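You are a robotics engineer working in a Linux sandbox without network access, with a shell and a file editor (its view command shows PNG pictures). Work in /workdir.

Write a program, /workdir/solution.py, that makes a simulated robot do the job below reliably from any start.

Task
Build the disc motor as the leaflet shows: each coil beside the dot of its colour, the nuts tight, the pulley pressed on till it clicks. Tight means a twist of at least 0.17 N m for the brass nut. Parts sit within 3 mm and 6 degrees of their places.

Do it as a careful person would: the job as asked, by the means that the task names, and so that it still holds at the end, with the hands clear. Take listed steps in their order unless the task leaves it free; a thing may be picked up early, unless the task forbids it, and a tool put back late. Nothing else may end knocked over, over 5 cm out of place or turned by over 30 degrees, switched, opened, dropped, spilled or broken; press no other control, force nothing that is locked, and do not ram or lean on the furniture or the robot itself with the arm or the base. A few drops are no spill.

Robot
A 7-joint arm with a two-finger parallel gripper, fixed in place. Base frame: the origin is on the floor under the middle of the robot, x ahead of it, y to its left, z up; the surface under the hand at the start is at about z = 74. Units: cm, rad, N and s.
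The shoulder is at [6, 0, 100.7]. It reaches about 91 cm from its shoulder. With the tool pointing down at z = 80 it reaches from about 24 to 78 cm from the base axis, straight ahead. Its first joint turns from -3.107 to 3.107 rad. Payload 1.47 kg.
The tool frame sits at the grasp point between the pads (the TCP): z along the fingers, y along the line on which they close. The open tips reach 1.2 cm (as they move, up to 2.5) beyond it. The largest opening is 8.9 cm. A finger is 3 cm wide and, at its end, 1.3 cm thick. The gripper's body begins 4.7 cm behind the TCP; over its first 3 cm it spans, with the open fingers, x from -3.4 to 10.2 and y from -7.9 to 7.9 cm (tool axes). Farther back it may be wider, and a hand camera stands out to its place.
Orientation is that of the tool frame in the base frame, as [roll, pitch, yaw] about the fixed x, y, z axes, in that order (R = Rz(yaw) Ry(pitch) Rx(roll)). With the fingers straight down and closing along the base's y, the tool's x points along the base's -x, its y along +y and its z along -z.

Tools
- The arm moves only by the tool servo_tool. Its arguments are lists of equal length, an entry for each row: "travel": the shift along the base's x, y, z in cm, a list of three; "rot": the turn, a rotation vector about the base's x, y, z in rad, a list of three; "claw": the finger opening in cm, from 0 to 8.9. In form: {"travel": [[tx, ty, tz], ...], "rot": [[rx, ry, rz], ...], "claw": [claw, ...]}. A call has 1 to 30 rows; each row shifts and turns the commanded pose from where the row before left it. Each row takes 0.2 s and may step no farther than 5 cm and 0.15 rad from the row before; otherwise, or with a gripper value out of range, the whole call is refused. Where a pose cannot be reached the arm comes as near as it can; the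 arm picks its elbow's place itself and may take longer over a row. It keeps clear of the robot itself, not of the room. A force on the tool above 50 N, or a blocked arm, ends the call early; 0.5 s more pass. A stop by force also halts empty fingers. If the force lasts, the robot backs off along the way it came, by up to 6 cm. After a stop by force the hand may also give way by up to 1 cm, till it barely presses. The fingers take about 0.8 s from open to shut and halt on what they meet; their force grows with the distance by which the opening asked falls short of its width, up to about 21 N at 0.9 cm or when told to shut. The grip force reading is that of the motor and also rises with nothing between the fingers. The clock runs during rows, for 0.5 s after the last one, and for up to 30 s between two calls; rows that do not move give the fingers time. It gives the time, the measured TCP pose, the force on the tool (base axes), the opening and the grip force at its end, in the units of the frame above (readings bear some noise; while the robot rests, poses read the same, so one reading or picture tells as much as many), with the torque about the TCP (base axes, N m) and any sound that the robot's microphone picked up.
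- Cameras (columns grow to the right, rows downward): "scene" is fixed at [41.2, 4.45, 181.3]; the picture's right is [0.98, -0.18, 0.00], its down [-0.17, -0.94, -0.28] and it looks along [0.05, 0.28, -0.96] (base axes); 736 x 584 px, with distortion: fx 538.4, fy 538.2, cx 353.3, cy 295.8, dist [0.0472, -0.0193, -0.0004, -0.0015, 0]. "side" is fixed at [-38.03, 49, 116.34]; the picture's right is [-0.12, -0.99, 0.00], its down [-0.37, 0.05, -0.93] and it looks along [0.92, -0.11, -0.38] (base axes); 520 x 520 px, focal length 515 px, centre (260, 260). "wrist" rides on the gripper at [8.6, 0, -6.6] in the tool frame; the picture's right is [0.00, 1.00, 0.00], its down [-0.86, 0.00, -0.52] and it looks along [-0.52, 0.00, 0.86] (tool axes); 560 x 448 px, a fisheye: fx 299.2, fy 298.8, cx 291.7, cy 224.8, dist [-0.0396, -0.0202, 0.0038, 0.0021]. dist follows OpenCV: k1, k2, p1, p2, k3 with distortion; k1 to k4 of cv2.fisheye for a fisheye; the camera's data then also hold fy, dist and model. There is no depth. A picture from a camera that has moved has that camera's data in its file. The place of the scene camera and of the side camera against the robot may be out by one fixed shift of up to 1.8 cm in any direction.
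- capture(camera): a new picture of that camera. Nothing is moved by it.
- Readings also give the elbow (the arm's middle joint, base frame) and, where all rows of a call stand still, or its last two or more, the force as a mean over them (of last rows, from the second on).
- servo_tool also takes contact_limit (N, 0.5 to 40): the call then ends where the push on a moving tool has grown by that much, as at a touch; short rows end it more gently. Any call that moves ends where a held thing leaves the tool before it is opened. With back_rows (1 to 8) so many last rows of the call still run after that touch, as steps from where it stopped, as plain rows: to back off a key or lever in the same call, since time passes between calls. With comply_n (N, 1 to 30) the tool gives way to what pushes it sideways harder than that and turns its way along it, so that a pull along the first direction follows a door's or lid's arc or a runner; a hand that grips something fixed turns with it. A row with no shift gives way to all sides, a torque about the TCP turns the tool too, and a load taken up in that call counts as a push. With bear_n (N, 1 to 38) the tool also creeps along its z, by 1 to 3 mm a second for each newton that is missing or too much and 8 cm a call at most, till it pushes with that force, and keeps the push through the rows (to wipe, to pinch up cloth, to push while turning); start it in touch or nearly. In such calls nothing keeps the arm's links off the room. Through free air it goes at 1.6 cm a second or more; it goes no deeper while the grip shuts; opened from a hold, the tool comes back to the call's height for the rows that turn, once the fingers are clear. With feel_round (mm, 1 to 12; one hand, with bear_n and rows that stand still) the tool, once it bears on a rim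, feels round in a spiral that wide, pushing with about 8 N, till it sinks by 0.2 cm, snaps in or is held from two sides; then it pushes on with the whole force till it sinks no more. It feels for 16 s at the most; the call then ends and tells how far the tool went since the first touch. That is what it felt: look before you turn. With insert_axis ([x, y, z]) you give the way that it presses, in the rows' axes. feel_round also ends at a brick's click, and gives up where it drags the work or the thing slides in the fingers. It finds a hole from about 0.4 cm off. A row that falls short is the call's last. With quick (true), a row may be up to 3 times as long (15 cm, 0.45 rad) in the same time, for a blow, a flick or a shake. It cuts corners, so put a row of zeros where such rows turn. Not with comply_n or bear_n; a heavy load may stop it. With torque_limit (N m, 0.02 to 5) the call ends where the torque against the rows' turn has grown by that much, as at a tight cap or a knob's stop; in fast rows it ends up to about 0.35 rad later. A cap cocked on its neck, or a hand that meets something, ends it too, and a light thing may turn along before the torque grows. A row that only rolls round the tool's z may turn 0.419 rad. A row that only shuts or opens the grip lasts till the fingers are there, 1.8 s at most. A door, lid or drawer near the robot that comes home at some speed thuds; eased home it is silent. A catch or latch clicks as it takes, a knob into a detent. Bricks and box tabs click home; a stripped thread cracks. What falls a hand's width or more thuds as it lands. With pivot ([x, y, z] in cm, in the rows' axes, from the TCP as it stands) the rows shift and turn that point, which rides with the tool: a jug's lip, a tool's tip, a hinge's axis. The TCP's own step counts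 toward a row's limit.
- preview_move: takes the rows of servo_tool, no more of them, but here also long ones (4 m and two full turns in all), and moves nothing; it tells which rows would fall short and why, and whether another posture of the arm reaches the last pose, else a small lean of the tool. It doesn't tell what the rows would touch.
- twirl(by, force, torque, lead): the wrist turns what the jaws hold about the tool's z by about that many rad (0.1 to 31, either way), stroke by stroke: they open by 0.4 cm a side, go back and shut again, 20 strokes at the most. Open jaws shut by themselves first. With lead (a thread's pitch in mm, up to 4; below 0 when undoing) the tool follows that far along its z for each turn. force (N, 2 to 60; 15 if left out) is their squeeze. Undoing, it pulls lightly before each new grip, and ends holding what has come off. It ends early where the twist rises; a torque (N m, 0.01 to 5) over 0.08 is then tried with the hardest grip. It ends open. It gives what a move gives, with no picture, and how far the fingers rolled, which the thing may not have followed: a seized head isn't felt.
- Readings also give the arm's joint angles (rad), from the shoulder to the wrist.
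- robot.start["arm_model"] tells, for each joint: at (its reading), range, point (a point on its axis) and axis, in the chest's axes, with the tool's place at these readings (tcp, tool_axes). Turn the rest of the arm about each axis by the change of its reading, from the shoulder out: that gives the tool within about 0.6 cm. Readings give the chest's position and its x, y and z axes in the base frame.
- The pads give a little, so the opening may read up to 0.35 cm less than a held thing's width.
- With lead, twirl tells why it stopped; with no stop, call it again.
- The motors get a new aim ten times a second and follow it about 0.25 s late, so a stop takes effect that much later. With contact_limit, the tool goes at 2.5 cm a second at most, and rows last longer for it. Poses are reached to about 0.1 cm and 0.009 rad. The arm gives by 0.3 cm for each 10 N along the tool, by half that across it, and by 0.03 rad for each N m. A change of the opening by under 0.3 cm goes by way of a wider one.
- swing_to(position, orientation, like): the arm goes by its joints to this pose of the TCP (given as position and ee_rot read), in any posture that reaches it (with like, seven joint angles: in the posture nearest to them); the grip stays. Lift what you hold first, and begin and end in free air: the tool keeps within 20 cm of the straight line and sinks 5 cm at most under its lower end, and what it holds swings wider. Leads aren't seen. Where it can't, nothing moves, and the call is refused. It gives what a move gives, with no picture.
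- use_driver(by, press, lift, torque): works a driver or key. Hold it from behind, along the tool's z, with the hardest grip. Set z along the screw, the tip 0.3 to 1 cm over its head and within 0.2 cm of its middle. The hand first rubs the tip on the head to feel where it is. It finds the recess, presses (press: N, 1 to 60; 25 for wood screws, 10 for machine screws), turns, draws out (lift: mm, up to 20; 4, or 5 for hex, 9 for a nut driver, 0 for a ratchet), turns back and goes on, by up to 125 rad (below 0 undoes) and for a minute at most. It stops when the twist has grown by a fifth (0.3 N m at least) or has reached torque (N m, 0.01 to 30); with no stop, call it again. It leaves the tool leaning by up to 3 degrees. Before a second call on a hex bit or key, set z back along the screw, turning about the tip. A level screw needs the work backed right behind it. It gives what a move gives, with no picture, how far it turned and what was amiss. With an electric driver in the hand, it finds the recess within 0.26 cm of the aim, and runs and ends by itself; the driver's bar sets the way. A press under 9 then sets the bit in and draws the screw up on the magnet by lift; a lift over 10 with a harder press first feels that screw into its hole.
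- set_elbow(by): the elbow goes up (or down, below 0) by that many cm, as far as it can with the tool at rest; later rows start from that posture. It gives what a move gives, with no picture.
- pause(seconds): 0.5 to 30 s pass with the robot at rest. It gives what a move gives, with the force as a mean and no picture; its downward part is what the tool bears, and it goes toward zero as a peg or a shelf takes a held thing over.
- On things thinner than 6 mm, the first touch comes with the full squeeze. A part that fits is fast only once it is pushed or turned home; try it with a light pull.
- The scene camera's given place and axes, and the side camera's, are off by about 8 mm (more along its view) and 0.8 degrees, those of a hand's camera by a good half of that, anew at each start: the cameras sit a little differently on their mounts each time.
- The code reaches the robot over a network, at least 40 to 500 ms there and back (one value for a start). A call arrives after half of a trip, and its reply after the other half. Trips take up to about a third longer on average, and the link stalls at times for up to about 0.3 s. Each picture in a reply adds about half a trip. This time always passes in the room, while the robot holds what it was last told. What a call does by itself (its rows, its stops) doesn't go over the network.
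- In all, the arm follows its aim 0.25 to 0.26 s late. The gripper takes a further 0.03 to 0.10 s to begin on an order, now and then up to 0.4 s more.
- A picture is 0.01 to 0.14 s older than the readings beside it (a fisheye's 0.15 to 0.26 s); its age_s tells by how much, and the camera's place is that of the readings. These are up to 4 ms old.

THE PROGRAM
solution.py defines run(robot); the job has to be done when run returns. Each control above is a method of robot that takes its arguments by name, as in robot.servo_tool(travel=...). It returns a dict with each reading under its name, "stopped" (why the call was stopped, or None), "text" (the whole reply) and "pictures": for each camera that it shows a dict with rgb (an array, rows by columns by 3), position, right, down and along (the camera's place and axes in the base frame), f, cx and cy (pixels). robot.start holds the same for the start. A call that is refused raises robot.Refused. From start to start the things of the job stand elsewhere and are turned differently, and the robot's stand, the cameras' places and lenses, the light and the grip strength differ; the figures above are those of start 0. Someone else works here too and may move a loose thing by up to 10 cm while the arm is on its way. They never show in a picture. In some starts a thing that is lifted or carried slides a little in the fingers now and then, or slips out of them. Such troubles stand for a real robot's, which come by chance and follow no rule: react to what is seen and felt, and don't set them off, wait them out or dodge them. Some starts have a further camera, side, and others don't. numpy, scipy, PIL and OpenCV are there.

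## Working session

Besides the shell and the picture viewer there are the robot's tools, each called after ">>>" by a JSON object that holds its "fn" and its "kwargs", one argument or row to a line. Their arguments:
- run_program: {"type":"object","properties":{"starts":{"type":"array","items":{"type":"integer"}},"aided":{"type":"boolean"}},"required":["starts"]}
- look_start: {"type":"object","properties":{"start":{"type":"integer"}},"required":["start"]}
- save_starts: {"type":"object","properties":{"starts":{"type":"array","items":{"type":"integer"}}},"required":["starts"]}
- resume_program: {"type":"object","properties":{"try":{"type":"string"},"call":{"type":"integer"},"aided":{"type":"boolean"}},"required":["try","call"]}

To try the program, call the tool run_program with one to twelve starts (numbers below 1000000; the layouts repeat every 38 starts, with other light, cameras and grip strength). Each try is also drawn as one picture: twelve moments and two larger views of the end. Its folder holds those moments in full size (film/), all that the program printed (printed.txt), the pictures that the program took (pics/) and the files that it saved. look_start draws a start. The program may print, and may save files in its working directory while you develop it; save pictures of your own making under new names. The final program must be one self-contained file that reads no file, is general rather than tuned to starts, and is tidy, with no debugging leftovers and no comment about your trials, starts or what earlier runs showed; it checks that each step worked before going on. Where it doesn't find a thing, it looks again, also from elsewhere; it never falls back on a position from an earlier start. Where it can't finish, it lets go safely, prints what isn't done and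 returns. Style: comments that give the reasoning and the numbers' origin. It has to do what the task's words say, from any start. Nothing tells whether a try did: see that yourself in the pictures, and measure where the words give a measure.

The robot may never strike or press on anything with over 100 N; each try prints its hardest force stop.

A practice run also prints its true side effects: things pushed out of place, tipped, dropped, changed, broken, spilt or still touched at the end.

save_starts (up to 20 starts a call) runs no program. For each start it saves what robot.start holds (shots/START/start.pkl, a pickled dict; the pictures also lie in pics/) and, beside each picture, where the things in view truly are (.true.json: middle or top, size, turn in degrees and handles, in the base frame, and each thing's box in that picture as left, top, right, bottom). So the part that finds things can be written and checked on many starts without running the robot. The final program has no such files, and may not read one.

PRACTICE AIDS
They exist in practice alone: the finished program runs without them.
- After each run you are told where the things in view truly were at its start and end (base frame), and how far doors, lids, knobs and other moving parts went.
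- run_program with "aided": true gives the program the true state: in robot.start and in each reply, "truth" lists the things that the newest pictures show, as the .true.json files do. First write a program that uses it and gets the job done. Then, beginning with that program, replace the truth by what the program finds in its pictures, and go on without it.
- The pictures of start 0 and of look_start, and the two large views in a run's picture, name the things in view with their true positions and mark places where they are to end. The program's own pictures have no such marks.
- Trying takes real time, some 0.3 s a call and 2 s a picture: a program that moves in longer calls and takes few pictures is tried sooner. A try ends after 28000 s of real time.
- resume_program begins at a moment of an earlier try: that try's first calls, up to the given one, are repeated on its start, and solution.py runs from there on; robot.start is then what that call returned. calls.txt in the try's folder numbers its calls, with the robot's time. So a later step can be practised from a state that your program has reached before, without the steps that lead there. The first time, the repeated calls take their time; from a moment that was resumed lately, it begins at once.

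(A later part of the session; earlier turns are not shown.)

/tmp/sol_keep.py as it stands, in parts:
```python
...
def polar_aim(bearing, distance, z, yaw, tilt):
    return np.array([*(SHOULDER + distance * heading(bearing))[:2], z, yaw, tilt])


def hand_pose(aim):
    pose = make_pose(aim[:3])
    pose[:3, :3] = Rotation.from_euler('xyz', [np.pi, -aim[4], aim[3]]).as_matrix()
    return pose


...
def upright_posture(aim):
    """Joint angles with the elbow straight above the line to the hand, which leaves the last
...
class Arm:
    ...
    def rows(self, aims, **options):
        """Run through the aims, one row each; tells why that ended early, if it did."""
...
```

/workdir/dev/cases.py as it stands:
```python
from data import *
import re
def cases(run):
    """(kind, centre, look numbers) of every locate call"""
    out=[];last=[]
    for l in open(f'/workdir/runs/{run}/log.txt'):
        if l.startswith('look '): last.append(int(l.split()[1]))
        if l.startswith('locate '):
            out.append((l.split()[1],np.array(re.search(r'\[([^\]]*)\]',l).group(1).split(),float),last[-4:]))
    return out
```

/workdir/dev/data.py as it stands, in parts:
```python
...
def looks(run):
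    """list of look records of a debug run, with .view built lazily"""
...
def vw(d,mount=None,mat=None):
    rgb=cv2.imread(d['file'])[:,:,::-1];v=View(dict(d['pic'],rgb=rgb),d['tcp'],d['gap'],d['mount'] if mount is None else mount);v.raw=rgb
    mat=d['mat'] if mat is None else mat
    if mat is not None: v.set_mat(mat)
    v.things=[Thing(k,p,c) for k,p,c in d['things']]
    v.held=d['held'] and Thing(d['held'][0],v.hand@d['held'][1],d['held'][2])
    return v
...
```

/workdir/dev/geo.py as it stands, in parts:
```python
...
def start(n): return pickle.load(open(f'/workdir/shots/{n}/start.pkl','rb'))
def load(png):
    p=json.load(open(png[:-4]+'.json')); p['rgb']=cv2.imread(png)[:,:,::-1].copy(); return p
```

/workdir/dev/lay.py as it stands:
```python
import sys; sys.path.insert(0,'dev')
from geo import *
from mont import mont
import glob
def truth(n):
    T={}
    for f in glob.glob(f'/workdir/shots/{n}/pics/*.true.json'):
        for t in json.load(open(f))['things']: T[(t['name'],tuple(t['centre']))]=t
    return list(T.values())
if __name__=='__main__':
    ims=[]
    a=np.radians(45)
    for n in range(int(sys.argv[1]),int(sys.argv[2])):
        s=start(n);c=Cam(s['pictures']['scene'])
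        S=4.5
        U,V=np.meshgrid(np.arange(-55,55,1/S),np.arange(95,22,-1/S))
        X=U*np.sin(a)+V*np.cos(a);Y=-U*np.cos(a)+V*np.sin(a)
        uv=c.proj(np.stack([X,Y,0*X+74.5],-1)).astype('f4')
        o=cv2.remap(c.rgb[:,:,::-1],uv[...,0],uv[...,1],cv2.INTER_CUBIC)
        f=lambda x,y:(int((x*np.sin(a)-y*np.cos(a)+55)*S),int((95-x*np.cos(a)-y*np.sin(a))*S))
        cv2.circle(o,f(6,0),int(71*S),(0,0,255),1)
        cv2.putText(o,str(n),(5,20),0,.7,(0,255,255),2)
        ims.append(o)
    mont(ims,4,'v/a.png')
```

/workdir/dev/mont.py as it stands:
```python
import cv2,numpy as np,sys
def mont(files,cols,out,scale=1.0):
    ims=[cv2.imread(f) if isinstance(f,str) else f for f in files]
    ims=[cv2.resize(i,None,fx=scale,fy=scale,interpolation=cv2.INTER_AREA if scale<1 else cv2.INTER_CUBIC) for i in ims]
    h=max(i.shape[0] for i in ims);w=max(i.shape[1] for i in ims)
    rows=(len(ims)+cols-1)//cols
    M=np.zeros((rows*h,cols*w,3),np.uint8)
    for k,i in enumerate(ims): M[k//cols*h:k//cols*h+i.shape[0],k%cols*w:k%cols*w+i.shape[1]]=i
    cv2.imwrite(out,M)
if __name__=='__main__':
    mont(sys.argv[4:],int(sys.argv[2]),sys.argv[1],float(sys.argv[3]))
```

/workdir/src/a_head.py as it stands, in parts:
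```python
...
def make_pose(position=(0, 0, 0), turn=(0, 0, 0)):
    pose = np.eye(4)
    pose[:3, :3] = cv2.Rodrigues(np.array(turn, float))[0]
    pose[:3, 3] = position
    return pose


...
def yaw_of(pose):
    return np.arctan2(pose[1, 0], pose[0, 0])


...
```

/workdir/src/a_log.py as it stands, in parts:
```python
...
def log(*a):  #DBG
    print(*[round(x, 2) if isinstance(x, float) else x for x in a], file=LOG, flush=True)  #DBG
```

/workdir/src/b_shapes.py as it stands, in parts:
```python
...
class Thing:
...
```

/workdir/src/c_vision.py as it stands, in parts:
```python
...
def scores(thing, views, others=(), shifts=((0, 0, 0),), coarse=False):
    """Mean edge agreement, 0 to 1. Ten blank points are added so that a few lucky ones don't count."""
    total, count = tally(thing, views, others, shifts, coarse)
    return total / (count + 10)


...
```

```bash
cd /workdir && ls runs/015_start10; awk '/^    [0-9]/{ if (match($0,/F \[[^]]*\]/)) { s=substr($0,RSTART+3,RLENGTH-4); n=split(s,a," "); m=sqrt(a[1]^2+a[2]^2+a[3]^2); if (m>3) print NR": "$0 } }' runs/015_start10/log.txt | cut -c1-200; sed -n 255,300p runs/015_start10/log.txt | cut -c1-190 | sed 's/  */ /g'
```

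```text
calls.txt
film
film.png
log.txt
looks.pkl
pics
printed.txt
solution.py
293:     321.3 [32.26 48.99 80.56] e [  0.22   0.28 -22.44] [ 1.3 -0.5  0.2] F [1.3 0.7 3.1] g 0.03 q [ 0.05 -0.03  1.41  0.02] stopped in row 2: the held thing left the tool; the commanded pose is no
 265.0 [64.79 -1.33 85.53] e [-0. -0.08 0.07] [ 0.2 -0.1 -0.2] F [ 0.4 -0.7 -0.1] g 8.81 q [-0.7 0.46 1.02 1.71] 
 266.6 [64.79 -1.25 85.42] e [-0. 0. -0.04] [-0.3 0.2 -0.4] F [ 0.6 -0.2 0.6] g 8.81 q [-0.04 0.02 0.95 1.99] 
 267.6 [64.8 -1.24 85.44] e [ 0.01 0.01 -0.02] [-0.2 0.1 -0.2] F [-0.5 -0.7 0.2] g 8.81 q [-0.04 0.02 0.95 1.99] 
look 43
travel [64.79 -1.25 85.46 -0.02 0. ] z 85.46
 271.7 [64.74 -1.36 85.45] e [-0.05 -0.11 -0.01] [ 0.2 -0.4 0.2] F [-0.3 -0.2 0.4] g 8.81 q [ 0.32 -0.19 0.96 0.12] 
 273.0 [64.78 -1.22 85.47] e [-0.01 0.03 0.01] [-0.4 -0.2 0. ] F [ 0.1 -0.7 0.2] g 8.81 q [ 0.03 -0.02 0.95 0.01] 
 274.1 [64.8 -1.25 85.48] e [0.01 0. 0.02] [-0.4 -0.2 0. ] F [ 0.4 0.2 -0.8] g 8.81 q [ 0.03 -0.02 0.95 0.02] 
look 44
travel [59.76 -1.15 84.17 -0.02 0.5 ] z 84.17
 276.1 [59.75 -1.12 84.16] e [-0.01 0.03 -0.01] [0.1 0.1 0.3] F [-0.6 -0.9 1.3] g 8.81 q [ 0.02 -0.03 0.02 0.02] 
 276.9 [59.77 -1.11 84.17] e [ 0.01 0.04 -0. ] [0.1 0.1 0.3] F [ 0.1 -1. 0.1] g 8.81 q [ 0.02 -0.03 0.02 0.02] 
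 277.9 [59.77 -1.11 84.17] e [ 0.01 0.04 -0. ] [0.1 0.1 0.3] F [ 0.1 -0.5 0.6] g 8.81 q [ 0.02 -0.03 0.02 0.02] 
look 45
travel [64.79 -1.25 85.46 1.98 0. ] z 84.17
 282.1 [64.89 -1.21 85.54] e [0.1 0.04 0.08] [-0. -0.2 0.2] F [ 0. 0.5 -0.2] g 8.81 q [ 0.58 -0.37 1. -1.77] 
 283.4 [64.8 -1.24 85.42] e [ 0.01 0.01 -0.04] [ 0.3 -0. -0.3] F [ 0.3 0.2 -0.8] g 8.81 q [ 0.03 -0.01 0.95 -1.99] 
 284.5 [64.8 -1.24 85.44] e [ 0.01 0.01 -0.02] [ 0.2 -0.1 -0.2] F [0.1 0.1 0.1] g 8.81 q [ 0.03 -0.02 0.95 -1.99] 
look 46
locate nut [64.79 -1.25 74.96] rest [(0.36, 73, 0.51, 89), (0.27, 33, 0.43, 86), (0.21, 5, 0.4, 171), (0.29, 29, 0.45, 4)] [64.95 -1.25 75.22] [-0.95 -0.32 0.02]
EXAMINED nut 0.36 0.5080826 [64.95 -1.25 75.22] lean 89.1
TEST coil
PICK coil yellow [31.99 48.61 73.96]
travel [32.05 48.72 81.06 1.08 -0.4 ] z 85.56
 308.4 [32.02 48.69 85.47] e [-0.03 -0.03 -0.09] [0.2 0. 0.2] F [ 0.2 -0.2 0.1] g 5.57 q [ 0.1 -0.06 1.52 0.03] 
 309.3 [32.02 48.76 85.58] e [-0.03 0.04 0.02] [ 0.2 0. -0. ] F [-0.4 0.9 0.4] g 5.57 q [ 0.04 -0.02 1.52 0.01] 
 310.8 [32.1 48.69 81.08] e [ 0.05 -0.03 0.02] [ 0.2 0. -0. ] F [0.5 0.5 0.5] g 5.57 q [ 0.04 -0.02 1.43 0.01] 
 311.8 [32.1 48.69 81.08] e [ 0.05 -0.03 0.02] [ 0.2 0. -0. ] F [ 0.8 -0.7 -0.5] g 4.57 q [ 0.04 -0.02 1.43 0.01] 
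 312.8 [32.1 48.69 81.08] e [ 0.05 -0.03 0.02] [ 0.2 0. -0. ] F [ 0.6 -0.2 -0.2] g 4.57 q [ 0.04 -0.02 1.43 0.01] 
look 47
hover coil 0.62 0.62 [-0. -0.01 0. ]
 315.6 [32.04 48.75 76.92] e [-0. 0.04 -0.08] [ 0.2 0. -0. ] F [ 0. -0.5 -0.4] g 4.57 q [ 0.04 -0.03 1.35 0.02] 
 316.7 [32.06 48.76 76.96] e [ 0.02 0.05 -0.04] [ 0.2 0. -0. ] F [-0.6 -0.7 -0.1] g 3.1 q [ 0.04 -0.03 1.35 0.02] 
 317.8 [32.06 48.76 76.96] e [ 0.02 0.05 -0.04] [ 0.2 0. -0. ] F [0.6 0.6 1.1] g 3.1 q [ 0.04 -0.03 1.35 0.02] 
look 48
gripped 0.64 [-0.01 -0.03 0. ] in hand [0.97 0. 2.84]
travel [31.68 48.32 78.13 0.33 1.02] z 79.25
 320.4 [32.16 48.74 79.22] e [ 0.12 0.03 -0.03] [ 0.2 -0. -0. ] F [ 0.7 -1.4 1.8] g 0.03 q [ 0.04 -0.03 1.4 0.02] 
 321.3 [32.26 48.99 80.56] e [ 0.22 0.28 -22.44] [ 1.3 -0.5 0.2] F [1.3 0.7 3.1] g 0.03 q [ 0.05 -0.03 1.41 0.02] stopped in row 2: the held thing left the tool; the commanded pose 
 324.2 [ 31.7 48.35 103.02] e [0.02 0.03 0.02] [ 0.2 -0.3 0.1] F [ 0.2 0. -0.8] g 0.03 q [ 1.16 -1.2 0.66 1.83] 
TROUBLE the coil slipped out of the fingers
 325.0 [ 31.7 48.37 103.04] e [0.02 0.05 0.04] [ 0.3 -0.2 0.1] F [ 0.3 -0.7 0.6] g 0.03 q [ 1.16 -1.2 0.66 1.83] 
 326.5 [ 31.7 48.36 103.04] e [0.02 0.04 0.04] [ 0.3 -0.2 0.1] F [0. 0.2 0.3] g 8.87 q [ 1.16 -1.2 0.66 1.83] 
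 329.3 [-13.41 56.8 103.01] e [-0.01 0.02 0.01] [ 0. -0.1 0. ] F [-0.6 -0.4 -0.3] g 8.87 q [ 0.1 -0.01 0.53 0.01] 
 330.4 [-13.41 56.8 103. ] e [-0.01 0.02 0. ] [ 0. -0.1 0. ] F [ 0.3 -0.3 -0.1] g 8.87 q [ 0.1 -0.01 0.53 0.01] 
look 49
```

```bash
cd /workdir/dev && cat > t14.py <<'E'
from cases import *
L=looks('015_start10');last=None
for i,d in enumerate(L[1:],1):
    if not d['things']: continue
    s=d['things'][0][1];r=[p[:3,3] for k,p,c in d['things'] if k=='rotor']
    cur=str((s[:3,3].round(1),round(np.degrees(yaw_of(s))),[x.round(1) for x in r]))
    if cur!=last: print(i,cur);last=cur
E
python3 t14.py; cd ..; sed -n 150,175p runs/015_start10/log.txt | cut -c1-150 | sed 's/  */ /g'; sed -n 1,149p runs/015_start10/log.txt | grep -v "^   \|^look\|^find" | tail -12 | cut -c1-150
```

```text
18 (array([49.8, 29.4, 74. ]), -44, [array([59.7, 10.5, 74. ])])
39 (array([49.8, 29.4, 74. ]), -44, [])
43 (array([49.8, 29.4, 74. ]), -44, [array([62.4,  9.1, 74. ])])
86 (array([50.4, 29.5, 74. ]), -39, [array([62.4,  9.1, 74. ])])
plan_drop [1. 0.28 3.9 ]
travel [66.47 -1.01 78.42 0.28 -0.21] z 78.56
 169.1 [66.63 -1.03 78.74] e [ 0.16 -0.02 0.18] [-0. -0.1 -0.2] F [ 0.4 0. -0.4] g 2.48 q [-0.04 -0.03 1.19 -0.26] 
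 169.9 [66.55 -0.99 78.63] e [0.08 0.02 0.07] [-0.1 0. -0.2] F [ 0. -0.5 0.4] g 2.48 q [-0.04 -0.03 1.19 -0.26] 
 170.8 [66.51 -1.1 78.48] e [ 0.04 -0.09 0.06] [ 0.1 0.1 -0.3] F [ 0.1 -0.2 -0.8] g 2.48 q [-0.04 -0.03 1.19 -0.27] 
 171.9 [66.52 -1.08 78.49] e [ 0.05 -0.07 0.07] [ 0.1 0.1 -0.3] F [-0.7 -0.1 -1.1] g 2.48 q [-0.04 -0.03 1.19 -0.27] 
look 26
held nut 0.06 0.07 0.28 [-0.65 -0.03 -0.18] [ -0. -16.96 0. ]
 174.6 [66.32 -1.07 77.23] e [0.06 0.03 0.92] [-0.4 -0.1 0.1] F [-0.7 -0.7 -0.5] g 2.48 q [ 0.01 0.03 0.66 -0.33] stopped in row 10: the force o
 175.6 [66.34 -1.1 77.25] e [ 0.02 -0.03 0.02] [-0.3 -0.1 -0. ] F [-1. -0.6 -0.2] g 3.45 q [ 0.01 0.03 0.66 -0.33] 
 176.9 [66.21 -1.09 81.02] e [-0.11 -0.02 0.11] [-0.3 -0.1 -0. ] F [0.8 0.3 0.1] g 3.45 q [ 0.01 0.03 0.74 -0.33] 
plan nut [3.66, 3.84, array([66.05, -1.11, 77.35, -0.02, 0. ]), 2.5, 3.9]
PICK nut None [66.05 -1.11 73.96]
travel [66.05 -1.11 80.24 -0.02 0. ] z 80.24
 179.3 [66.07 -1.13 80.27] e [ 0.02 -0.02 0.03] [-0.2 0. -0.7] F [ 0. -0.2 0.7] g 3.87 q [-0.07 0.05 0.86 -0.03] 
 180.2 [66.08 -1.11 80.3 ] e [ 0.03 -0. 0.06] [-0.2 -0.2 -0.3] F [-0.4 0.1 -0.6] g 3.87 q [-0.01 0. 0.86 0. ] 
 181.0 [66.08 -1.11 80.29] e [ 0.03 -0. 0.05] [-0.2 0. -0.3] F [ 0.2 -0.2 -1. ] g 3.87 q [-0.01 0.01 0.86 0. ] 
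 182.1 [66.08 -1.11 80.29] e [ 0.03 -0. 0.05] [-0.2 0. -0.3] F [-0.7 1.2 -0.7] g 3.87 q [-0.01 0.01 0.86 0. ] 
look 27
hover nut 0.27 0.17 [-0.23 -0.51 0. ]
TROUBLE the nut is not where it was
 184.4 [ 66.18 -1.17 102.89] e [ 0.13 -0.06 -0.11] [-0.2 0. -0.5] F [-0.8 -0.6 -0.4] g 3.87 q [-0.01 0. 1.43 0. ] 
 185.8 [ 66.16 -1.17 102.94] e [ 0.11 -0.06 -0.06] [-0.2 -0.2 -0.3] F [-0.7 -0.9 0. ] g 8.81 q [-0.01 0. 1.43 0. ] 
 187.5 [ 62.81 -19.4 103.01] e [ 0.02 -0.03 0.01] [-0. -0.3 0.2] F [-0.6 0.8 0.1] g 8.81 q [-0.09 0.01 0.53 -0.01] 
 188.6 [ 62.82 -19.4 103.03] e [ 0.03 -0.03 0.03] [-0.2 -0.2 0.3] F [-0.5 0.1 -0.1] g 8.81 q [-0.09 0.01 0.53 -0.01] 
look 28
travel [65.99 -1.12 85.68 -0.02  0.  ] z 85.68
travel [60.96 -1.03 84.4  -0.02  0.5 ] z 84.4
travel [65.99 -1.12 85.68  1.98  0.  ] z 84.4
locate nut [65.99 -1.12 75.18] rest [(0.28, 30, 0.47, 10), (0.24, 20, 0.46, 87), (0.22, 12, 0.45, 87), (0.2, 4, 0.4, 167)] [65.47 -0.17 74.99] [-0.18 
EXAMINED nut 0.29 0.46789548  [65.47 -0.17 74.99] lean 10.92
plan nut [4.84, 0.73, array([66.16,  0.05, 77.06,  0.3 ,  0.  ]), 2.5, 3.9]
PICK nut None [65.65 -0.11 74.01]
travel [66.16  0.05 80.49  0.3   0.  ] z 80.49
hover nut 0.26 0.13 [0.82 0.33 0.  ]
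gripped 0.26 [0. 0. 0.] in hand [-0.55  0.    3.07]
held nut 0.07 0.14 0.2 [ 0.69 -0.03 -0.05] [0.   0.93 0.  ]
SET DOWN nut [65.99 -1.12 73.96] (0, -0.20853180349815092)
```

```bash
cd /workdir && sed -n 78,128p runs/015_start10/log.txt | sed -E 's/ e \[[^]]*\] \[[^]]*\]//; s/  */ /g' | cut -c1-130; echo ...; sed -n 408,452p runs/015_start10/log.txt | sed -E 's/ e \[[^]]*\] \[[^]]*\]//; s/  */ /g' | cut -c1-130
```

```text
 nut [67.41 -9.92 73.96] 0.61 new
 nut [82.88 11.09 73.96] 0.5 new
 bearing [39.84 21.45 73.96] 0.42 new
 bearing [33.01 60.76 73.96] 0.39 new
 sleeve [44.04 45.68 73.96] 0.6 new
 sleeve [19.59 65.91 73.96] 0.59 new
 sleeve [63.67 42.84 73.96] 0.58 new
 shaft [46.87 52.2 74.06] 0.37 new
TEST nut
PICK nut None [67.21 0.6 73.96]
travel [67.04 0.59 80.65 0.01 -0.4 ] z 80.65
 95.3 [66.96 0.54 80.55] F [0.7 0.4 0.7] g 4.86 q [ 0.07 -0.06 1.67 0.02] 
 96.2 [67. 0.6 80.64] F [ 0.1 -0.1 0.8] g 4.86 q [-0.01 0.01 1.67 0. ] 
 97.1 [67. 0.62 80.64] F [-0.8 0.4 -0.3] g 3.9 q [-0.01 0.01 1.67 0. ] 
 98.2 [67. 0.62 80.64] F [-0.3 -0.3 0.4] g 3.9 q [-0.01 0.01 1.67 0. ] 
look 18
hover nut 0.55 0.54 [-0.02 -0.01 0. ]
 100.7 [66.93 0.65 77.03] F [-0.2 0.5 0.9] g 3.9 q [-0.01 0.01 1.59 0. ] 
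 101.9 [66.95 0.65 76.99] F [-0.1 -0.5 -0.3] g 2.49 q [-0.01 0.01 1.6 0. ] 
 102.9 [66.95 0.65 76.99] F [ 0.1 -0.4 0.6] g 2.49 q [-0.01 0.01 1.6 0. ] 
look 19
gripped 0.41 [-0.03 -0. 0. ] in hand [1.37 0.01 2.71]
travel [64.04 -1.72 78.13 0.3 1.02] z 79.26
 105.4 [66.89 0.56 79.28] F [-0.1 0. -1.3] g 2.49 q [-0.01 0.01 1.64 0. ] 
 107.9 [ 60.98 0.53 103.16] F [-0.3 0.8 0.4] g 2.49 q [-0.01 0. 2.06 0. ] 
 111.6 [ 63.98 -1.68 102.94] F [-0.5 0.1 -0.2] g 2.45 q [-1.45 0.16 -0.17 -0.69] 
 115.5 [63.94 -1.71 78.07] F [ 0.8 0. -1. ] g 2.45 q [-2.19 -0.07 -0.71 -1.01] 
 116.6 [63.98 -1.77 77.07] F [-0.6 -0.2 -0.7] g 2.45 q [-2.21 -0.08 -0.71 -1.02] 
 117.6 [63.98 -1.77 77.08] F [ 0.1 -0.7 0.1] g 3.92 q [-2.21 -0.08 -0.71 -1.02] 
 119.4 [63.92 -1.64 82.85] F [-0.4 -0.9 -0.2] g 3.92 q [-2.1 0.01 -0.64 -0.96] 
 120.5 [64.04 -1.74 86.85] F [-0.1 0.5 0.1] g 3.92 q [-2.01 0.06 -0.57 -0.91] 
 121.8 [64.05 -1.75 86.85] F [-0.3 0.5 0.2] g 8.88 q [-2.02 0.06 -0.57 -0.91] 
travel [65.99 -1.12 85.68 -2.02 0. ] z 85.68
 122.8 [64.05 -1.75 86.85] F [-0.3 -0.2 -0.4] g 8.88 q [-2.02 0.06 -0.57 -0.91] 
 124.5 [ 64.12 -1.81 103.04] F [-0.1 -0.5 0.1] g 8.88 q [-1.45 0.15 -0.16 -0.68] 
 128.3 [ 65.96 -1.13 103.06] F [-0.7 -0.2 0.5] g 8.88 q [-0.06 0.03 1.43 1.99] 
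 131.4 [65.98 -1.14 85.74] F [ 1.1 0.4 -0.6] g 8.88 q [-0.02 0.02 0.98 1.99] 
 132.5 [65.99 -1.13 85.78] F [-0.2 0. -0.1] g 8.88 q [-0.02 0.02 0.98 1.99] 
look 20
travel [65.99 -1.12 85.68 -0.02 0. ] z 85.68
 136.7 [65.93 -1.17 85.72] F [-0.2 -0.6 -0.1] g 8.88 q [ 0.34 -0.22 0.99 0.14] 
 137.9 [66. -1.16 85.74] F [ 0. -0.8 -0.8] g 8.88 q [ 0.03 -0.02 0.98 0.01] 
 138.9 [65.98 -1.14 85.7 ] F [-0.1 0.2 0.5] g 8.88 q [ 0.03 -0.02 0.98 0.01] 
look 21
travel [60.96 -1.03 84.4 -0.02 0.5 ] z 84.4
 141.6 [60.98 -0.98 84.28] F [ 0.7 0.3 -0.6] g 8.88 q [ 0.01 -0.04 0.04 0.04] 
 142.3 [60.94 -1.03 84.43] F [-0.2 -0.1 -0.2] g 8.88 q [ 0.02 -0.04 0.04 0.03] 
 143.4 [60.93 -1.04 84.42] F [ 0.7 0. -0.2] g 8.88 q [ 0.02 -0.04 0.04 0.03] 
look 22
travel [65.99 -1.12 85.68 1.98 0. ] z 84.4
 147.6 [66.16 -1.13 85.78] F [0.6 0.5 0.1] g 8.88 q [ 0.56 -0.37 1.03 -1.77] 
...
look 68
hover bearing 0.79 0.72 [-0. -0.03 0. ]
 459.6 [32.53 60.24 76.98] F [0.1 0. 0.7] g 4.18 q [-0.75 0.1 -0.23 0.8 ] 
 460.8 [32.51 60.17 76.96] F [0. 0.7 1.3] g 2.8 q [-0.75 0.1 -0.23 0.8 ] 
 461.8 [32.51 60.17 76.96] F [0.4 1.2 2.3] g 2.8 q [-0.75 0.1 -0.23 0.8 ] 
look 69
gripped 0.8 [-0.05 -0.04 0. ] in hand [-1.73 0. 2.54]
travel [32.8 57.12 78.5 2.17 -0.55] z 79.91
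 465.2 [32.51 60.1 79.93] F [ 1.2 -1.5 0. ] g 2.8 q [-0.78 0.09 -0.19 0.77] 
 467.3 [ 32.4 60.26 102.82] F [ 0.1 0.1 -0.2] g 2.8 q [-1.13 -0.11 0.28 0.68] 
TROUBLE it found no way there; nothing moved
SET DOWN bearing [33.25 29.28 73.96] (0, 0.6)
plan_drop [1. 0.37 2.86]
travel [33.12 29.23 78.84 0.37 0.6 ] z 79.59
 472.9 [33.14 29.22 79.77] F [ 0.2 -0.5 -0.3] g 2.8 q [-1.39 -0.13 -0.3 0.87] 
 474.8 [33.12 29.27 79.59] F [-0.3 0.6 -0.4] g 2.8 q [-0.65 0.94 -0.39 -0.06] 
 475.8 [33.16 29.28 78.79] F [-0.4 -0.2 -0.5] g 2.8 q [-0.59 0.84 -0.41 0.04] 
 476.8 [33.14 29.28 78.8 ] F [-0.2 -1.2 -1.3] g 2.8 q [-0.59 0.84 -0.41 0.04] 
look 70
held bearing 0.79 0.81 0.81 [ 0.02 -0. 0.01] [-0. 0.57 0. ]
 479.7 [33.12 29.21 77.33] F [0.8 1.1 0.4] g 2.8 q [-0.51 0.71 -0.46 0.17] stopped in row 10: the force on the tool changed by as 
 480.6 [33.13 29.21 77.33] F [-0.4 0.6 0.3] g 3.79 q [-0.51 0.71 -0.46 0.17] 
 482.0 [33.08 29.27 80.63] F [ 0.5 -0.5 -0.4] g 3.79 q [-0.71 1.1 -0.36 -0.21] 
 482.9 [33.14 29.26 84.69] F [-0.1 -0.1 -0.1] g 3.79 q [-0.85 1.75 -0.4 -0.92] 
 484.1 [33.13 29.22 84.65] F [0. 0.5 1.3] g 8.83 q [-0.84 1.77 -0.39 -0.94] 
travel [33.24 29.26 87.34 -1.18 0. ] z 84.6
 485.1 [33.13 29.21 84.65] F [-0.1 -0.4 0. ] g 8.83 q [-0.84 1.77 -0.39 -0.94] 
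 487.1 [ 33.04 29.12 102.98] F [-0.3 -0.1 0.6] g 8.83 q [-0.83 2.25 -0.99 -1.76] 
 493.3 [ 33.25 29.27 103.01] F [-1.1 1. 0. ] g 8.83 q [-0. 0. 1.27 2. ] 
 496.2 [33.25 29.23 87.35] F [-0.1 0.5 0.1] g 8.83 q [0.02 0.01 0.8 1.99] 
 497.3 [33.26 29.24 87.36] F [-0.5 0.5 -0.6] g 8.83 q [0.02 0.01 0.8 1.99] 
look 71
travel [33.24 29.26 85.34 0.82 0. ] z 85.34
 501.4 [33.2 29.25 85.42] F [ 0.1 -0.3 1.2] g 8.83 q [-0.02 -0. 0.74 0.01] 
 502.2 [33.19 29.24 85.3 ] F [-0.3 0.3 0. ] g 8.83 q [-0.01 -0. 0.74 0. ] 
 503.3 [33.2 29.24 85.31] F [ 0. -0.2 0.5] g 8.83 q [-0.02 -0. 0.74 0.01] 
look 72
travel [29.81 25.57 84.06 0.82 0.5 ] z 84.06
 505.2 [29.85 25.56 84.08] F [ 0.4 0. -0.3] g 8.83 q [-0.01 -0.01 -0.07 0. ] 
 506.0 [29.85 25.55 84.04] F [ 0.3 -0.3 0.1] g 8.83 q [-0.02 -0.01 -0.07 0. ] 
 507.0 [29.85 25.55 84.04] F [0.4 0.9 0. ] g 8.83 q [-0.02 -0.01 -0.07 0. ] 
look 73
travel [33.24 29.26 85.34 2.82 0. ] z 84.06
 511.2 [33.24 29.33 85.39] F [-0.3 -0.2 0. ] g 8.83 q [-1.03 -0.12 0.75 -1.91] 
 513.1 [33.25 29.24 85.34] F [-0.8 -0.4 -0.2] g 8.83 q [-0.05 0. 0.73 -2. ] 
```

```bash
cd /workdir && python3 - <<'E'
import re,glob
for f in sorted(glob.glob('runs/015_*/log.txt'))+sorted(glob.glob('runs/014_*/log.txt')):
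    tr=None;rows=[];print(f)
    def flush():
        if tr and abs(float(tr.split(']')[0].split()[-1]))>0.7:
            print(' ',re.sub(' +',' ',tr.strip())[7:50],'|',' ; '.join(rows[:4]))
    for l in open(f):
        if l.startswith('travel'): flush();tr=l;rows=[]
        elif l.startswith('    ') and ' q ' in l:
            q=re.search(r'q \[([^\]]*)\]',l).group(1).split();z=re.search(r'\[([^\]]*)\]',l).group(1).split()[2]
            rows.append(f'z{float(z):.0f} '+' '.join(f'{float(x):.1f}' for x in q[:3]))
        elif l.startswith('REFUSED'): rows.append('REF')
    flush()
E
```

```text
runs/015_start10/log.txt
  [64.04 -1.72 78.13 0.3 1.02] z 79.26 | z79 -0.0 0.0 1.6 ; z103 -0.0 0.0 2.1 ; z103 -1.4 0.2 -0.2 ; z78 -2.2 -0.1 -0.7
  [31.68 48.32 78.13 0.33 1.02] z 79.25 | z79 0.0 -0.0 1.4 ; z81 0.1 -0.0 1.4 ; z103 1.2 -1.2 0.7 ; z103 1.2 -1.2 0.7
  [32.44 60.27 79.79 0.7 0.82] z 84.29 | z84 -0.8 0.8 -0.1 ; z84 -0.8 0.1 -0.1 ; z80 -0.8 0.1 -0.2 ; z80 -0.8 0.1 -0.2
  [63.78 -9.55 78.25 0.67 1.02] z 79.26 | z79 0.1 0.2 1.4 ; z103 0.1 0.2 1.9 ; z103 0.8 1.2 0.8 ; z78 0.7 1.4 0.5
runs/015_start3/log.txt
  [ 72.51 -14.5 80.66 -0.67 0.82] z 82.91 | z83 0.1 0.1 1.5 ; z103 0.2 0.1 1.9 ; z103 -0.5 -0.7 0.4 ; z81 -0.8 -0.8 -0.1
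  [32.32 35.68 78.76 0.06 1.02] z 79.29 | z79 0.0 -0.0 1.2 ; z103 0.1 -0.0 1.8 ; z103 0.9 -0.8 0.7 ; z79 1.9 -1.3 0.3
  [38.22 36.8 78.49 -0.23 1.02] z 83.74 | z84 -0.0 0.0 1.6 ; z103 0.0 -0.0 2.1 ; z103 0.8 -1.1 1.1 ; z78 0.7 -1.6 1.3
  [37.28 37. 80.38 -0.23 1.02] z 80.38 | z85 -0.0 0.0 0.8 ; z103 -0.0 -0.0 1.3 ; z103 1.0 -1.0 1.1 ; z80 0.9 -1.6 1.4
  [26.27 47.1 78.18 -0. 1.02] z 79.32 | z79 0.0 -0.0 1.3 ; z103 0.1 -0.0 1.9 ; z103 0.1 -1.1 1.3 ; z78 0.1 -1.4 1.1
  [63.11 15.44 81. 1.4 1.02] z 80.83 | z81 -0.0 0.0 1.7 ; z103 -0.0 0.0 2.1 ; z103 0.8 0.9 1.1 ; z81 0.7 0.9 0.8
runs/015_start5/log.txt
  [63.25 -8.32 78.38 -0.21 1.02] z 79.29 | z79 0.1 0.2 1.5 ; z103 0.1 0.2 1.9
  [49.27 48.16 79.82 0.38 0.82] z 81.32 | z87 -0.0 0.0 1.5 ; z103 0.0 -0.0 2.0 ; z103 -0.7 -0.7 0.4 ; z80 -1.0 -0.7 -0.2
  [31.71 50.01 78.57 1. 1.02] z 80.75 | z81 0.0 -0.0 1.7 ; z103 0.1 -0.0 2.1
  [24.53 44.59 78.29 1.05 1.02] z 79.28 | z79 0.1 0.1 1.3 ; z103 0.1 0.1 1.9 ; z103 0.5 0.4 -0.3 ; z78 0.5 0.3 -1.3
  [63.65 -9.82 78.34 0.55 1.02] z 79.29 | z79 -0.0 0.0 1.6 ; z103 -0.0 0.0 2.0 ; z103 0.6 1.3 0.7 ; z78 0.5 1.7 0.5
  [50.27 4.12 78.26 0.09 1.11] z 79.11 | z79 0.0 0.1 0.9 ; z103 0.0 0.1 1.5 ; z103 0.0 -0.0 -0.4 ; z78 0.0 -0.0 -1.5
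runs/015_start8/log.txt
  [ 59.99 -11.51 78.24 0.95 1.02] z 79.3 | z79 -0.0 0.0 1.5 ; z103 -0.0 0.0 2.1 ; z103 0.6 1.0 1.2 ; z78 0.5 1.1 0.8
  [59.61 -9.71 78.18 -0.18 1.12] z 79.12 | z79 -0.0 0.0 1.1 ; z103 -0.0 0.0 1.7 ; z103 -0.0 -0.0 -0.5 ; z78 -0.0 0.0 -1.2
  [ 1.36 46.9 78.24 0.44 1.02] z 79.26 | z79 0.0 -0.0 1.2 ; z103 0.1 -0.0 1.8
runs/014_start12/log.txt
  [54.94 -3.87 78.22 1.09 1.02] z 79.39 | z79 1.0 -2.3 ; z79 0.9 -2.4 ; z78 0.9 -2.4 ; z78 0.9 -2.4
  [19.32 50.52 78.48 2.05 1.02] z 83.73 | z84 0.8 -2.6
  [38.38 39.55 77.5 1.5 1.02] z 85.0 | z85 0.5 -2.6
  [53.77 -0.57 77.87 -0.54 1.02] z 86.9 | z87 -1.6 1.8 ; z87 -0.6 0.0 ; z78 -0.5 0.4 ; z78 -0.5 0.4
  [ 8.89 54.69 78.32 0.64 1.02] z 80.08 | z80 -0.6 2.5
  [18.35 52.13 77.99 1.43 1.02] z 81.65 | z82 -0.9 0.8 ; z82 0.0 -0.0 ; z78 0.0 -0.0 ; z78 0.0 -0.0
  [54.09 -1.88 84.46 -0.03 1.02] z 84.46 | z85 -0.3 -3.1 ; z84 0.0 -0.0 ; z84 0.0 -0.0 ; z84 0.0 -0.0
runs/014_start2/log.txt
  [28.06 49.57 78.09 0.4 1.02] z 80.18 | z80 -0.8 2.6
  [23.89 41.27 78.59 2.35 1.02] z 83.84 | z84 1.1 -2.3 ; z84 0.8 -2.4 ; z79 0.8 -2.5 ; z79 0.8 -2.5
  [46.66 4.75 79.66 1.21 1.02] z 89.85 | z90 -1.1 -2.4 ; z90 -0.5 -2.4 ; z80 -0.5 -2.7 ; z80 -0.5 -2.7
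  [20.03 42.65 77.91 0.2 1.02] z 86.92 | z87 0.6 2.5 ; z87 -0.1 2.5 ; z78 -0.1 2.7 ; z78 -0.1 2.7
  [44.71 38.2 78.29 -0.24 1.02] z 84.29 | z84 -1.3 1.4 ; z84 -0.9 2.2 ; z78 -0.9 2.4 ; z78 -0.9 2.4
  [45.72 38.39 78.08 -0.45 1.02] z 81.02 | z81 -0.8 2.2 ; z81 -0.8 2.2 ; z78 -0.8 2.3 ; z78 -0.8 2.3
  [27.08 52.32 78.47 1.03 1.01] z 81.69 | z82 0.0 2.9
  [27.08 52.32 78.47 1.03 1.01] z 79.97 | z80 0.1 2.9 ; z103 0.1 1.9 ; z103 0.1 1.9 ; z103 0.1 1.9
runs/014_start5/log.txt
  [49.01 33.87 77.43 1.95 1.02] z 84.93 | z85 0.4 -2.3 ; z85 0.7 -2.2 ; z81 0.7 -2.2
  [25.41 41.55 78.58 1.55 1.02] z 83.83 | z84 -0.0 0.0 ; z84 0.4 -0.2 ; z78 0.3 -0.3 ; z78 0.3 -0.3
  [27.65 41.64 78.4 2.06 1.02] z 80.11 | z80 1.1 -2.5 ; z80 1.1 -2.5 ; z78 1.1 -2.5 ; z78 1.1 -2.5
  [68.3 5.99 78.21 0.4 1.02] z 88.33 | z88 -0.2 -2.4
  [68.3 5.99 78.21 0.4 1.02] z 79.71 | z80 -0.3 -2.6
  [24.38 43.37 78.07 -0.04 1.02] z 80.19 | z80 -0.8 2.4 ; z80 -0.8 2.4 ; z78 -0.7 2.5 ; z78 -0.7 2.5
  [63.96 -8.42 78.05 0.16 1.07] z 88.38 | z89 -0.2 -2.6
  [63.96 -8.42 78.05 0.16 1.07] z 79.55 | z80 -0.3 -2.7 ; z103 -0.2 -2.0 ; z103 -0.2 -2.0 ; z103 -0.2 -2.0
runs/014_start9/log.txt
  [32.44 46.21 78.52 -0.21 1.02] z 80.77 | z81 -0.8 2.2 ; z81 -0.8 2.2 ; z78 -0.8 2.3 ; z78 -0.8 2.3
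  [32.64 46.04 80.17 -0.24 1.02] z 80.17 | z80 0.5 -0.7 ; z80 -0.8 2.2 ; z80 -0.8 2.2 ; z80 -0.8 2.2
  [29.1 42.07 77.97 0.44 1.02] z 80.14 | z80 -0.4 0.1 ; z80 -0.6 0.2 ; z78 -0.5 0.3 ; z78 -0.5 0.3
  [32.6 30.62 78.17 1.66 1.02] z 81.72 | z82 0.2 -2.7
  [30.96 30.48 78.03 0.97 1.02] z 82.39 | z83 0.7 -0.4 ; z82 0.0 -0.1 ; z78 0.0 -0.1 ; z78 0.0 -0.1
```

```bash
cd /workdir && python3 - <<'E'
import pickle,glob
f=sorted(glob.glob('shots/*/start.pkl'))[0]
s=pickle.load(open(f,'rb'))
print(s['arm_model'])
E
grep -n "def " dev/base.py
```

```text
{'at': [1.61897, -0.74421, -1.11073, 2.1499, -0.66131, 1.41948, -2.38272], 'range': [[-3.05433, 3.05433], [-2.02458, 2.05949], [-3.05433, 3.05433], [-0.05236, 3.15905], [-3.05433, 3.05433], [-1.65806, 3.10669], [-3.05433, 3.05433]], 'point': [[6.0, 0.0, 0.0], [6.0, 0.0, 0.0], [6.96, -19.83, 21.55], [11.57, -17.89, 23.13], [40.11, 2.56, 24.01], [40.11, 2.56, 24.01], [45.63, 7.78, 14.31]], 'axis': [[0.0, 0.0, 1.0], [-0.9988, -0.0482, 0.0], [0.0326, -0.6767, 0.7356], [-0.4752, 0.637, 0.607], [0.7181, 0.6794, -0.1508], [-0.6873, 0.7264, -0.0001], [0.0, -0.0001, -1.0]], 'slides': [False, False, False, False, False, False, False], 'tcp': [45.63, 7.78, -0.67], 'tool_axes': [[-1.0, 0.0011, 0.0], [0.0011, 1.0, -0.0001], [0.0, -0.0001, -1.0]]}
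5:def ori(psi,tilt=0):
8:def az(p): return np.arctan2(p[1],p[0]-6)
9:def wrap(a): return (a+np.pi)%(2*np.pi)-np.pi
10:def ik(p,R):
17:    def __init__(s,robot):
19:    def log(s,*a): print(*a,file=s.f,flush=True)
20:    def note(s,tag,r):
26:    def sync(s): s.p=np.array(s.r['position']);s.R=Rot.from_euler('xyz',s.r['ee_rot'])
27:    def go(s,p=None,R=None,claw=None,step=3,hold=0,**k):
36:    def swing(s,p,R):
39:    def pause(s,t=.5): return s.note('pause',s.robot.pause(seconds=t))
40:    def snap(s,cam='wrist'):
46:def viewpose(t,dist,psi,tilt=0,off=0):
49:def tip(g): return 1.2+np.sqrt(5.5**2-(g/2-.9)**2)-4.204
50:def near(psi,p,sym=np.pi): return az(p)+((psi-az(p)+sym/2)%sym-sym/2)
52:    def settle(a,p,R):
58:    def over(a,xy,z,psi,claw=None,safe=92,tilt=0):
61:    def pick(a,name,xy,d,h,top,psi):
68:    def put(a,name,xy,H,zent,zend,psi,d,lim=8,opn=True):
```

```bash
cd /workdir/dev && cat > t14.py <<'E'
from cases import *
L=looks('015_start10');s0=L[18]['things'][0][1];s1=L[86]['things'][0][1];r0=[p for k,p,c in L[18]['things'] if k=='rotor'][0];r1=[p for k,p,c in L[43]['things'] if k=='rotor'][0]
for i in range(18,86):
    v=vw(L[i]);a=[scores(Thing(k,p),[v])[0] for k,p in (('stator',s0),('stator',s1),('rotor',r0),('rotor',r1))]
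    if max(a[:2])>.2 or (i<43 and max(a[2:])>.2): print(i,np.round(a,2),end=' ; ')
E
python3 t14.py; echo; grep -n -E "look (2[0-9]|4[6-9]|5[0-9]|6[0-9]|7[0-9])$" ../runs/015_start10/log.txt | tr '\n' ' '
```

```text
18 [0.24 0.12 0.08 0.54] ; 19 [0.26 0.15 0.02 0.37] ; 20 [0.29 0.01 0.02 0.63] ; 21 [ 0.43  0.07 -0.03  0.68] ; 22 [0.09 0.24 0.02 0.64] ; 23 [0.   0.   0.02 0.55] ; 24 [ 0.25  0.11 -0.04  0.6 ] ; 25 [0.   0.   0.02 0.56] ; 26 [0.   0.   0.04 0.55] ; 27 [ 0.28  0.11 -0.04  0.62] ; 28 [0.39 0.2  0.12 0.62] ; 29 [0.52 0.11 0.03 0.63] ; 30 [0.55 0.19 0.08 0.59] ; 31 [0.6  0.05 0.01 0.57] ; 32 [ 0.58  0.09 -0.01  0.59] ; 33 [0.61 0.07 0.03 0.66] ; 34 [0.62 0.07 0.08 0.53] ; 35 [0.56 0.1  0.02 0.52] ; 36 [0.37 0.19 0.   0.  ] ; 37 [0.41 0.23 0.   0.  ] ; 39 [ 0.41 -0.01  0.04  0.62] ; 40 [0.49 0.09 0.03 0.61] ; 41 [0.59 0.02 0.   0.6 ] ; 42 [0.   0.   0.   0.56] ; 43 [0.31 0.   0.05 0.62] ; 44 [ 0.41  0.06 -0.01  0.67] ; 45 [0.21 0.21 0.01 0.65] ; 47 [0.32 0.08 0.06 0.24] ; 48 [0.28 0.08 0.04 0.01] ; 50 [0.42 0.23 0.   0.  ] ; 51 [0.36 0.19 0.   0.  ] ; 52 [0.56 0.09 0.02 0.52] ; 53 [0.64 0.08 0.08 0.54] ; 54 [0.61 0.07 0.04 0.65] ; 55 [ 0.59  0.09 -0.01  0.58] ; 56 [0.6  0.05 0.01 0.55] ; 57 [0.56 0.19 0.08 0.61] ; 58 [0.52 0.1  0.03 0.62] ; 59 [0.46 0.16 0.12 0.62] ; 61 [ 0.42  0.06 -0.02  0.33] ; 62 [0.55 0.15 0.   0.  ] ; 63 [0.47 0.09 0.1  0.51] ; 64 [ 0.32 -0.    0.05  0.62] ; 65 [ 0.4   0.06 -0.02  0.64] ; 66 [0.23 0.2  0.02 0.62] ; 70 [0.11 0.62 0.   0.  ] ; 71 [0.12 0.63 0.   0.  ] ; 72 [0.13 0.67 0.   0.  ] ; 73 [0.07 0.61 0.   0.  ] ; 74 [ 0.11  0.54 -0.    0.  ] ; 75 [0.06 0.44 0.11 0.62] ; 76 [0.09 0.54 0.03 0.62] ; 77 [0.12 0.55 0.08 0.57] ; 78 [0.07 0.6  0.02 0.56] ; 79 [ 0.08  0.59 -0.03  0.55] ; 80 [0.1  0.6  0.03 0.64] ; 81 [0.09 0.61 0.07 0.53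] ; 82 [0.1  0.55 0.03 0.51] ; 83 [0.29 0.38 0.   0.  ] ; 84 [0.17 0.4  0.   0.  ] ; 
116:look 20 121:look 21 126:look 22 131:look 23 141:look 24 146:look 25 156:look 26 168:look 27 175:look 28 178:look 29 273:look 46 284:look 47 289:look 48 300:look 49 303:look 50 306:look 51 309:look 52 312:look 53 315:look 54 318:look 55 321:look 56 324:look 57 327:look 58 330:look 59 357:look 60 362:look 61 367:look 62 372:look 63 382:look 64 387:look 65 392:look 66 397:look 67 408:look 68 413:look 69 426:look 70 439:look 71 444:look 72 449:look 73 454:look 74 461:look 75 464:look 76 467:look 77 470:look 78 473:look 79 
```

```bash
cd /workdir/dev && cat > t15.py <<'E'
from data import *
M=pickle.load(open(sorted(glob.glob('/workdir/shots/*/start.pkl'))[0],'rb'))['arm_model']
def fk(q):
    pose=make_pose(M['tcp']);pose[:3,:3]=np.transpose(M['tool_axes'])
    for at,p,a,x in list(zip(M['at'],M['point'],M['axis'],q))[::-1]:
        pose=make_pose(p,(x-at)*np.array(a))@make_pose(-np.array(p))@pose
    return make_pose([0,0,100.69])@pose
def ik(aim,q0,j3,w=10):
    T=hand_pose(aim)
    f=lambda q:np.r_[((fk(q)-T)[:3]*[20,20,20,1]).ravel(),w*(q[2]-j3)]
    return least_squares(f,q0).x
if __name__=='__main__':
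  for r,tilt,roll,j3 in [(58,0,2,.58),(58,0,0,.32),(40,0,2,-1.03),(40,0,2,-.5),(65,0,2,.8),(40,.6,-.45,-1.39),(50,.5,0,.3)]:
    aim=polar_aim(.5,r,82,.5+roll,tilt);like=np.array(upright_posture(aim));q=like
    for j in np.linspace(0,j3,8): q=ik(aim,q,j)
    q1=ik(aim,like,0,.3)
    d=np.array([fk(x)[:3,3]-aim[:3] for x in np.linspace(q,q1,9)]);k=np.linalg.norm(d,axis=1).argmax()
    print(r,tilt,roll,q.round(2),q1.round(2),'like err',np.linalg.norm(fk(like)[:3,3]-aim[:3]).round(2),'dev',d[k].round(1))
E
python3 t15.py; cd ..; python3 - <<'E'
import re,glob,numpy as np
v=[]
for f in glob.glob('runs/013_*/log.txt'):
    L=open(f).read().split('\n')
    for i,l in enumerate(L):
        if l.startswith('travel') and ' q ' in L[i+1]: v.append(np.array(re.search(r'q \[([^\]]*)\]',L[i+1]).group(1).split(),float)[0])
print(len(v),np.percentile(np.abs(v),[50,75,90,97,100]))
E
```

```text
58 0 2 [ 0.01  0.62  0.58  1.74 -0.41  0.91 -1.74] [ 0.5   0.53 -0.    1.75  0.    0.86 -2.  ] like err 0.01 dev [-0.6 -0.1 -1.2]
58 0 0 [ 0.22  0.56  0.32  1.75 -0.22  0.87  0.14] [ 0.5   0.53 -0.    1.75  0.    0.86  0.  ] like err 0.01 dev [-0.2 -0.1 -0.3]
40 0 2 [ 1.53  0.05 -1.03  2.49  0.07  0.63 -2.05] [ 0.5   0.03  0.    2.49  0.    0.63 -2.  ] like err 0.01 dev [-0.1 -0.  -0.3]
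40 0 2 [ 1.    0.03 -0.5   2.49  0.02  0.63 -2.02] [ 0.5   0.03  0.    2.49  0.    0.63 -2.  ] like err 0.01 dev [-0. -0. -0.]
65 0 2 [-0.01  0.95  0.8   1.32 -0.69  1.16 -1.65] [ 0.5   0.77 -0.    1.35 -0.    1.02 -2.  ] like err 0.01 dev [-1.8  0.2 -2.7]
40 0.6 -0.45 [ 2.25  0.33 -1.39  2.85  0.65 -0.21  0.22] [ 0.96  0.14 -0.    2.69  1.4  -0.47 -0.57] like err 0.02 dev [ 0.  -0.2 -2.2]
50 0.5 0 [ 0.04  0.23  0.3   2.44 -1.05 -0.02  0.87] [ 0.5   0.2  -0.    2.54 -0.02 -0.09  0.01] like err 0.01 dev [0.1 1.  0.1]
455 [0.18   0.33   0.562  0.6938 1.62  ]
```

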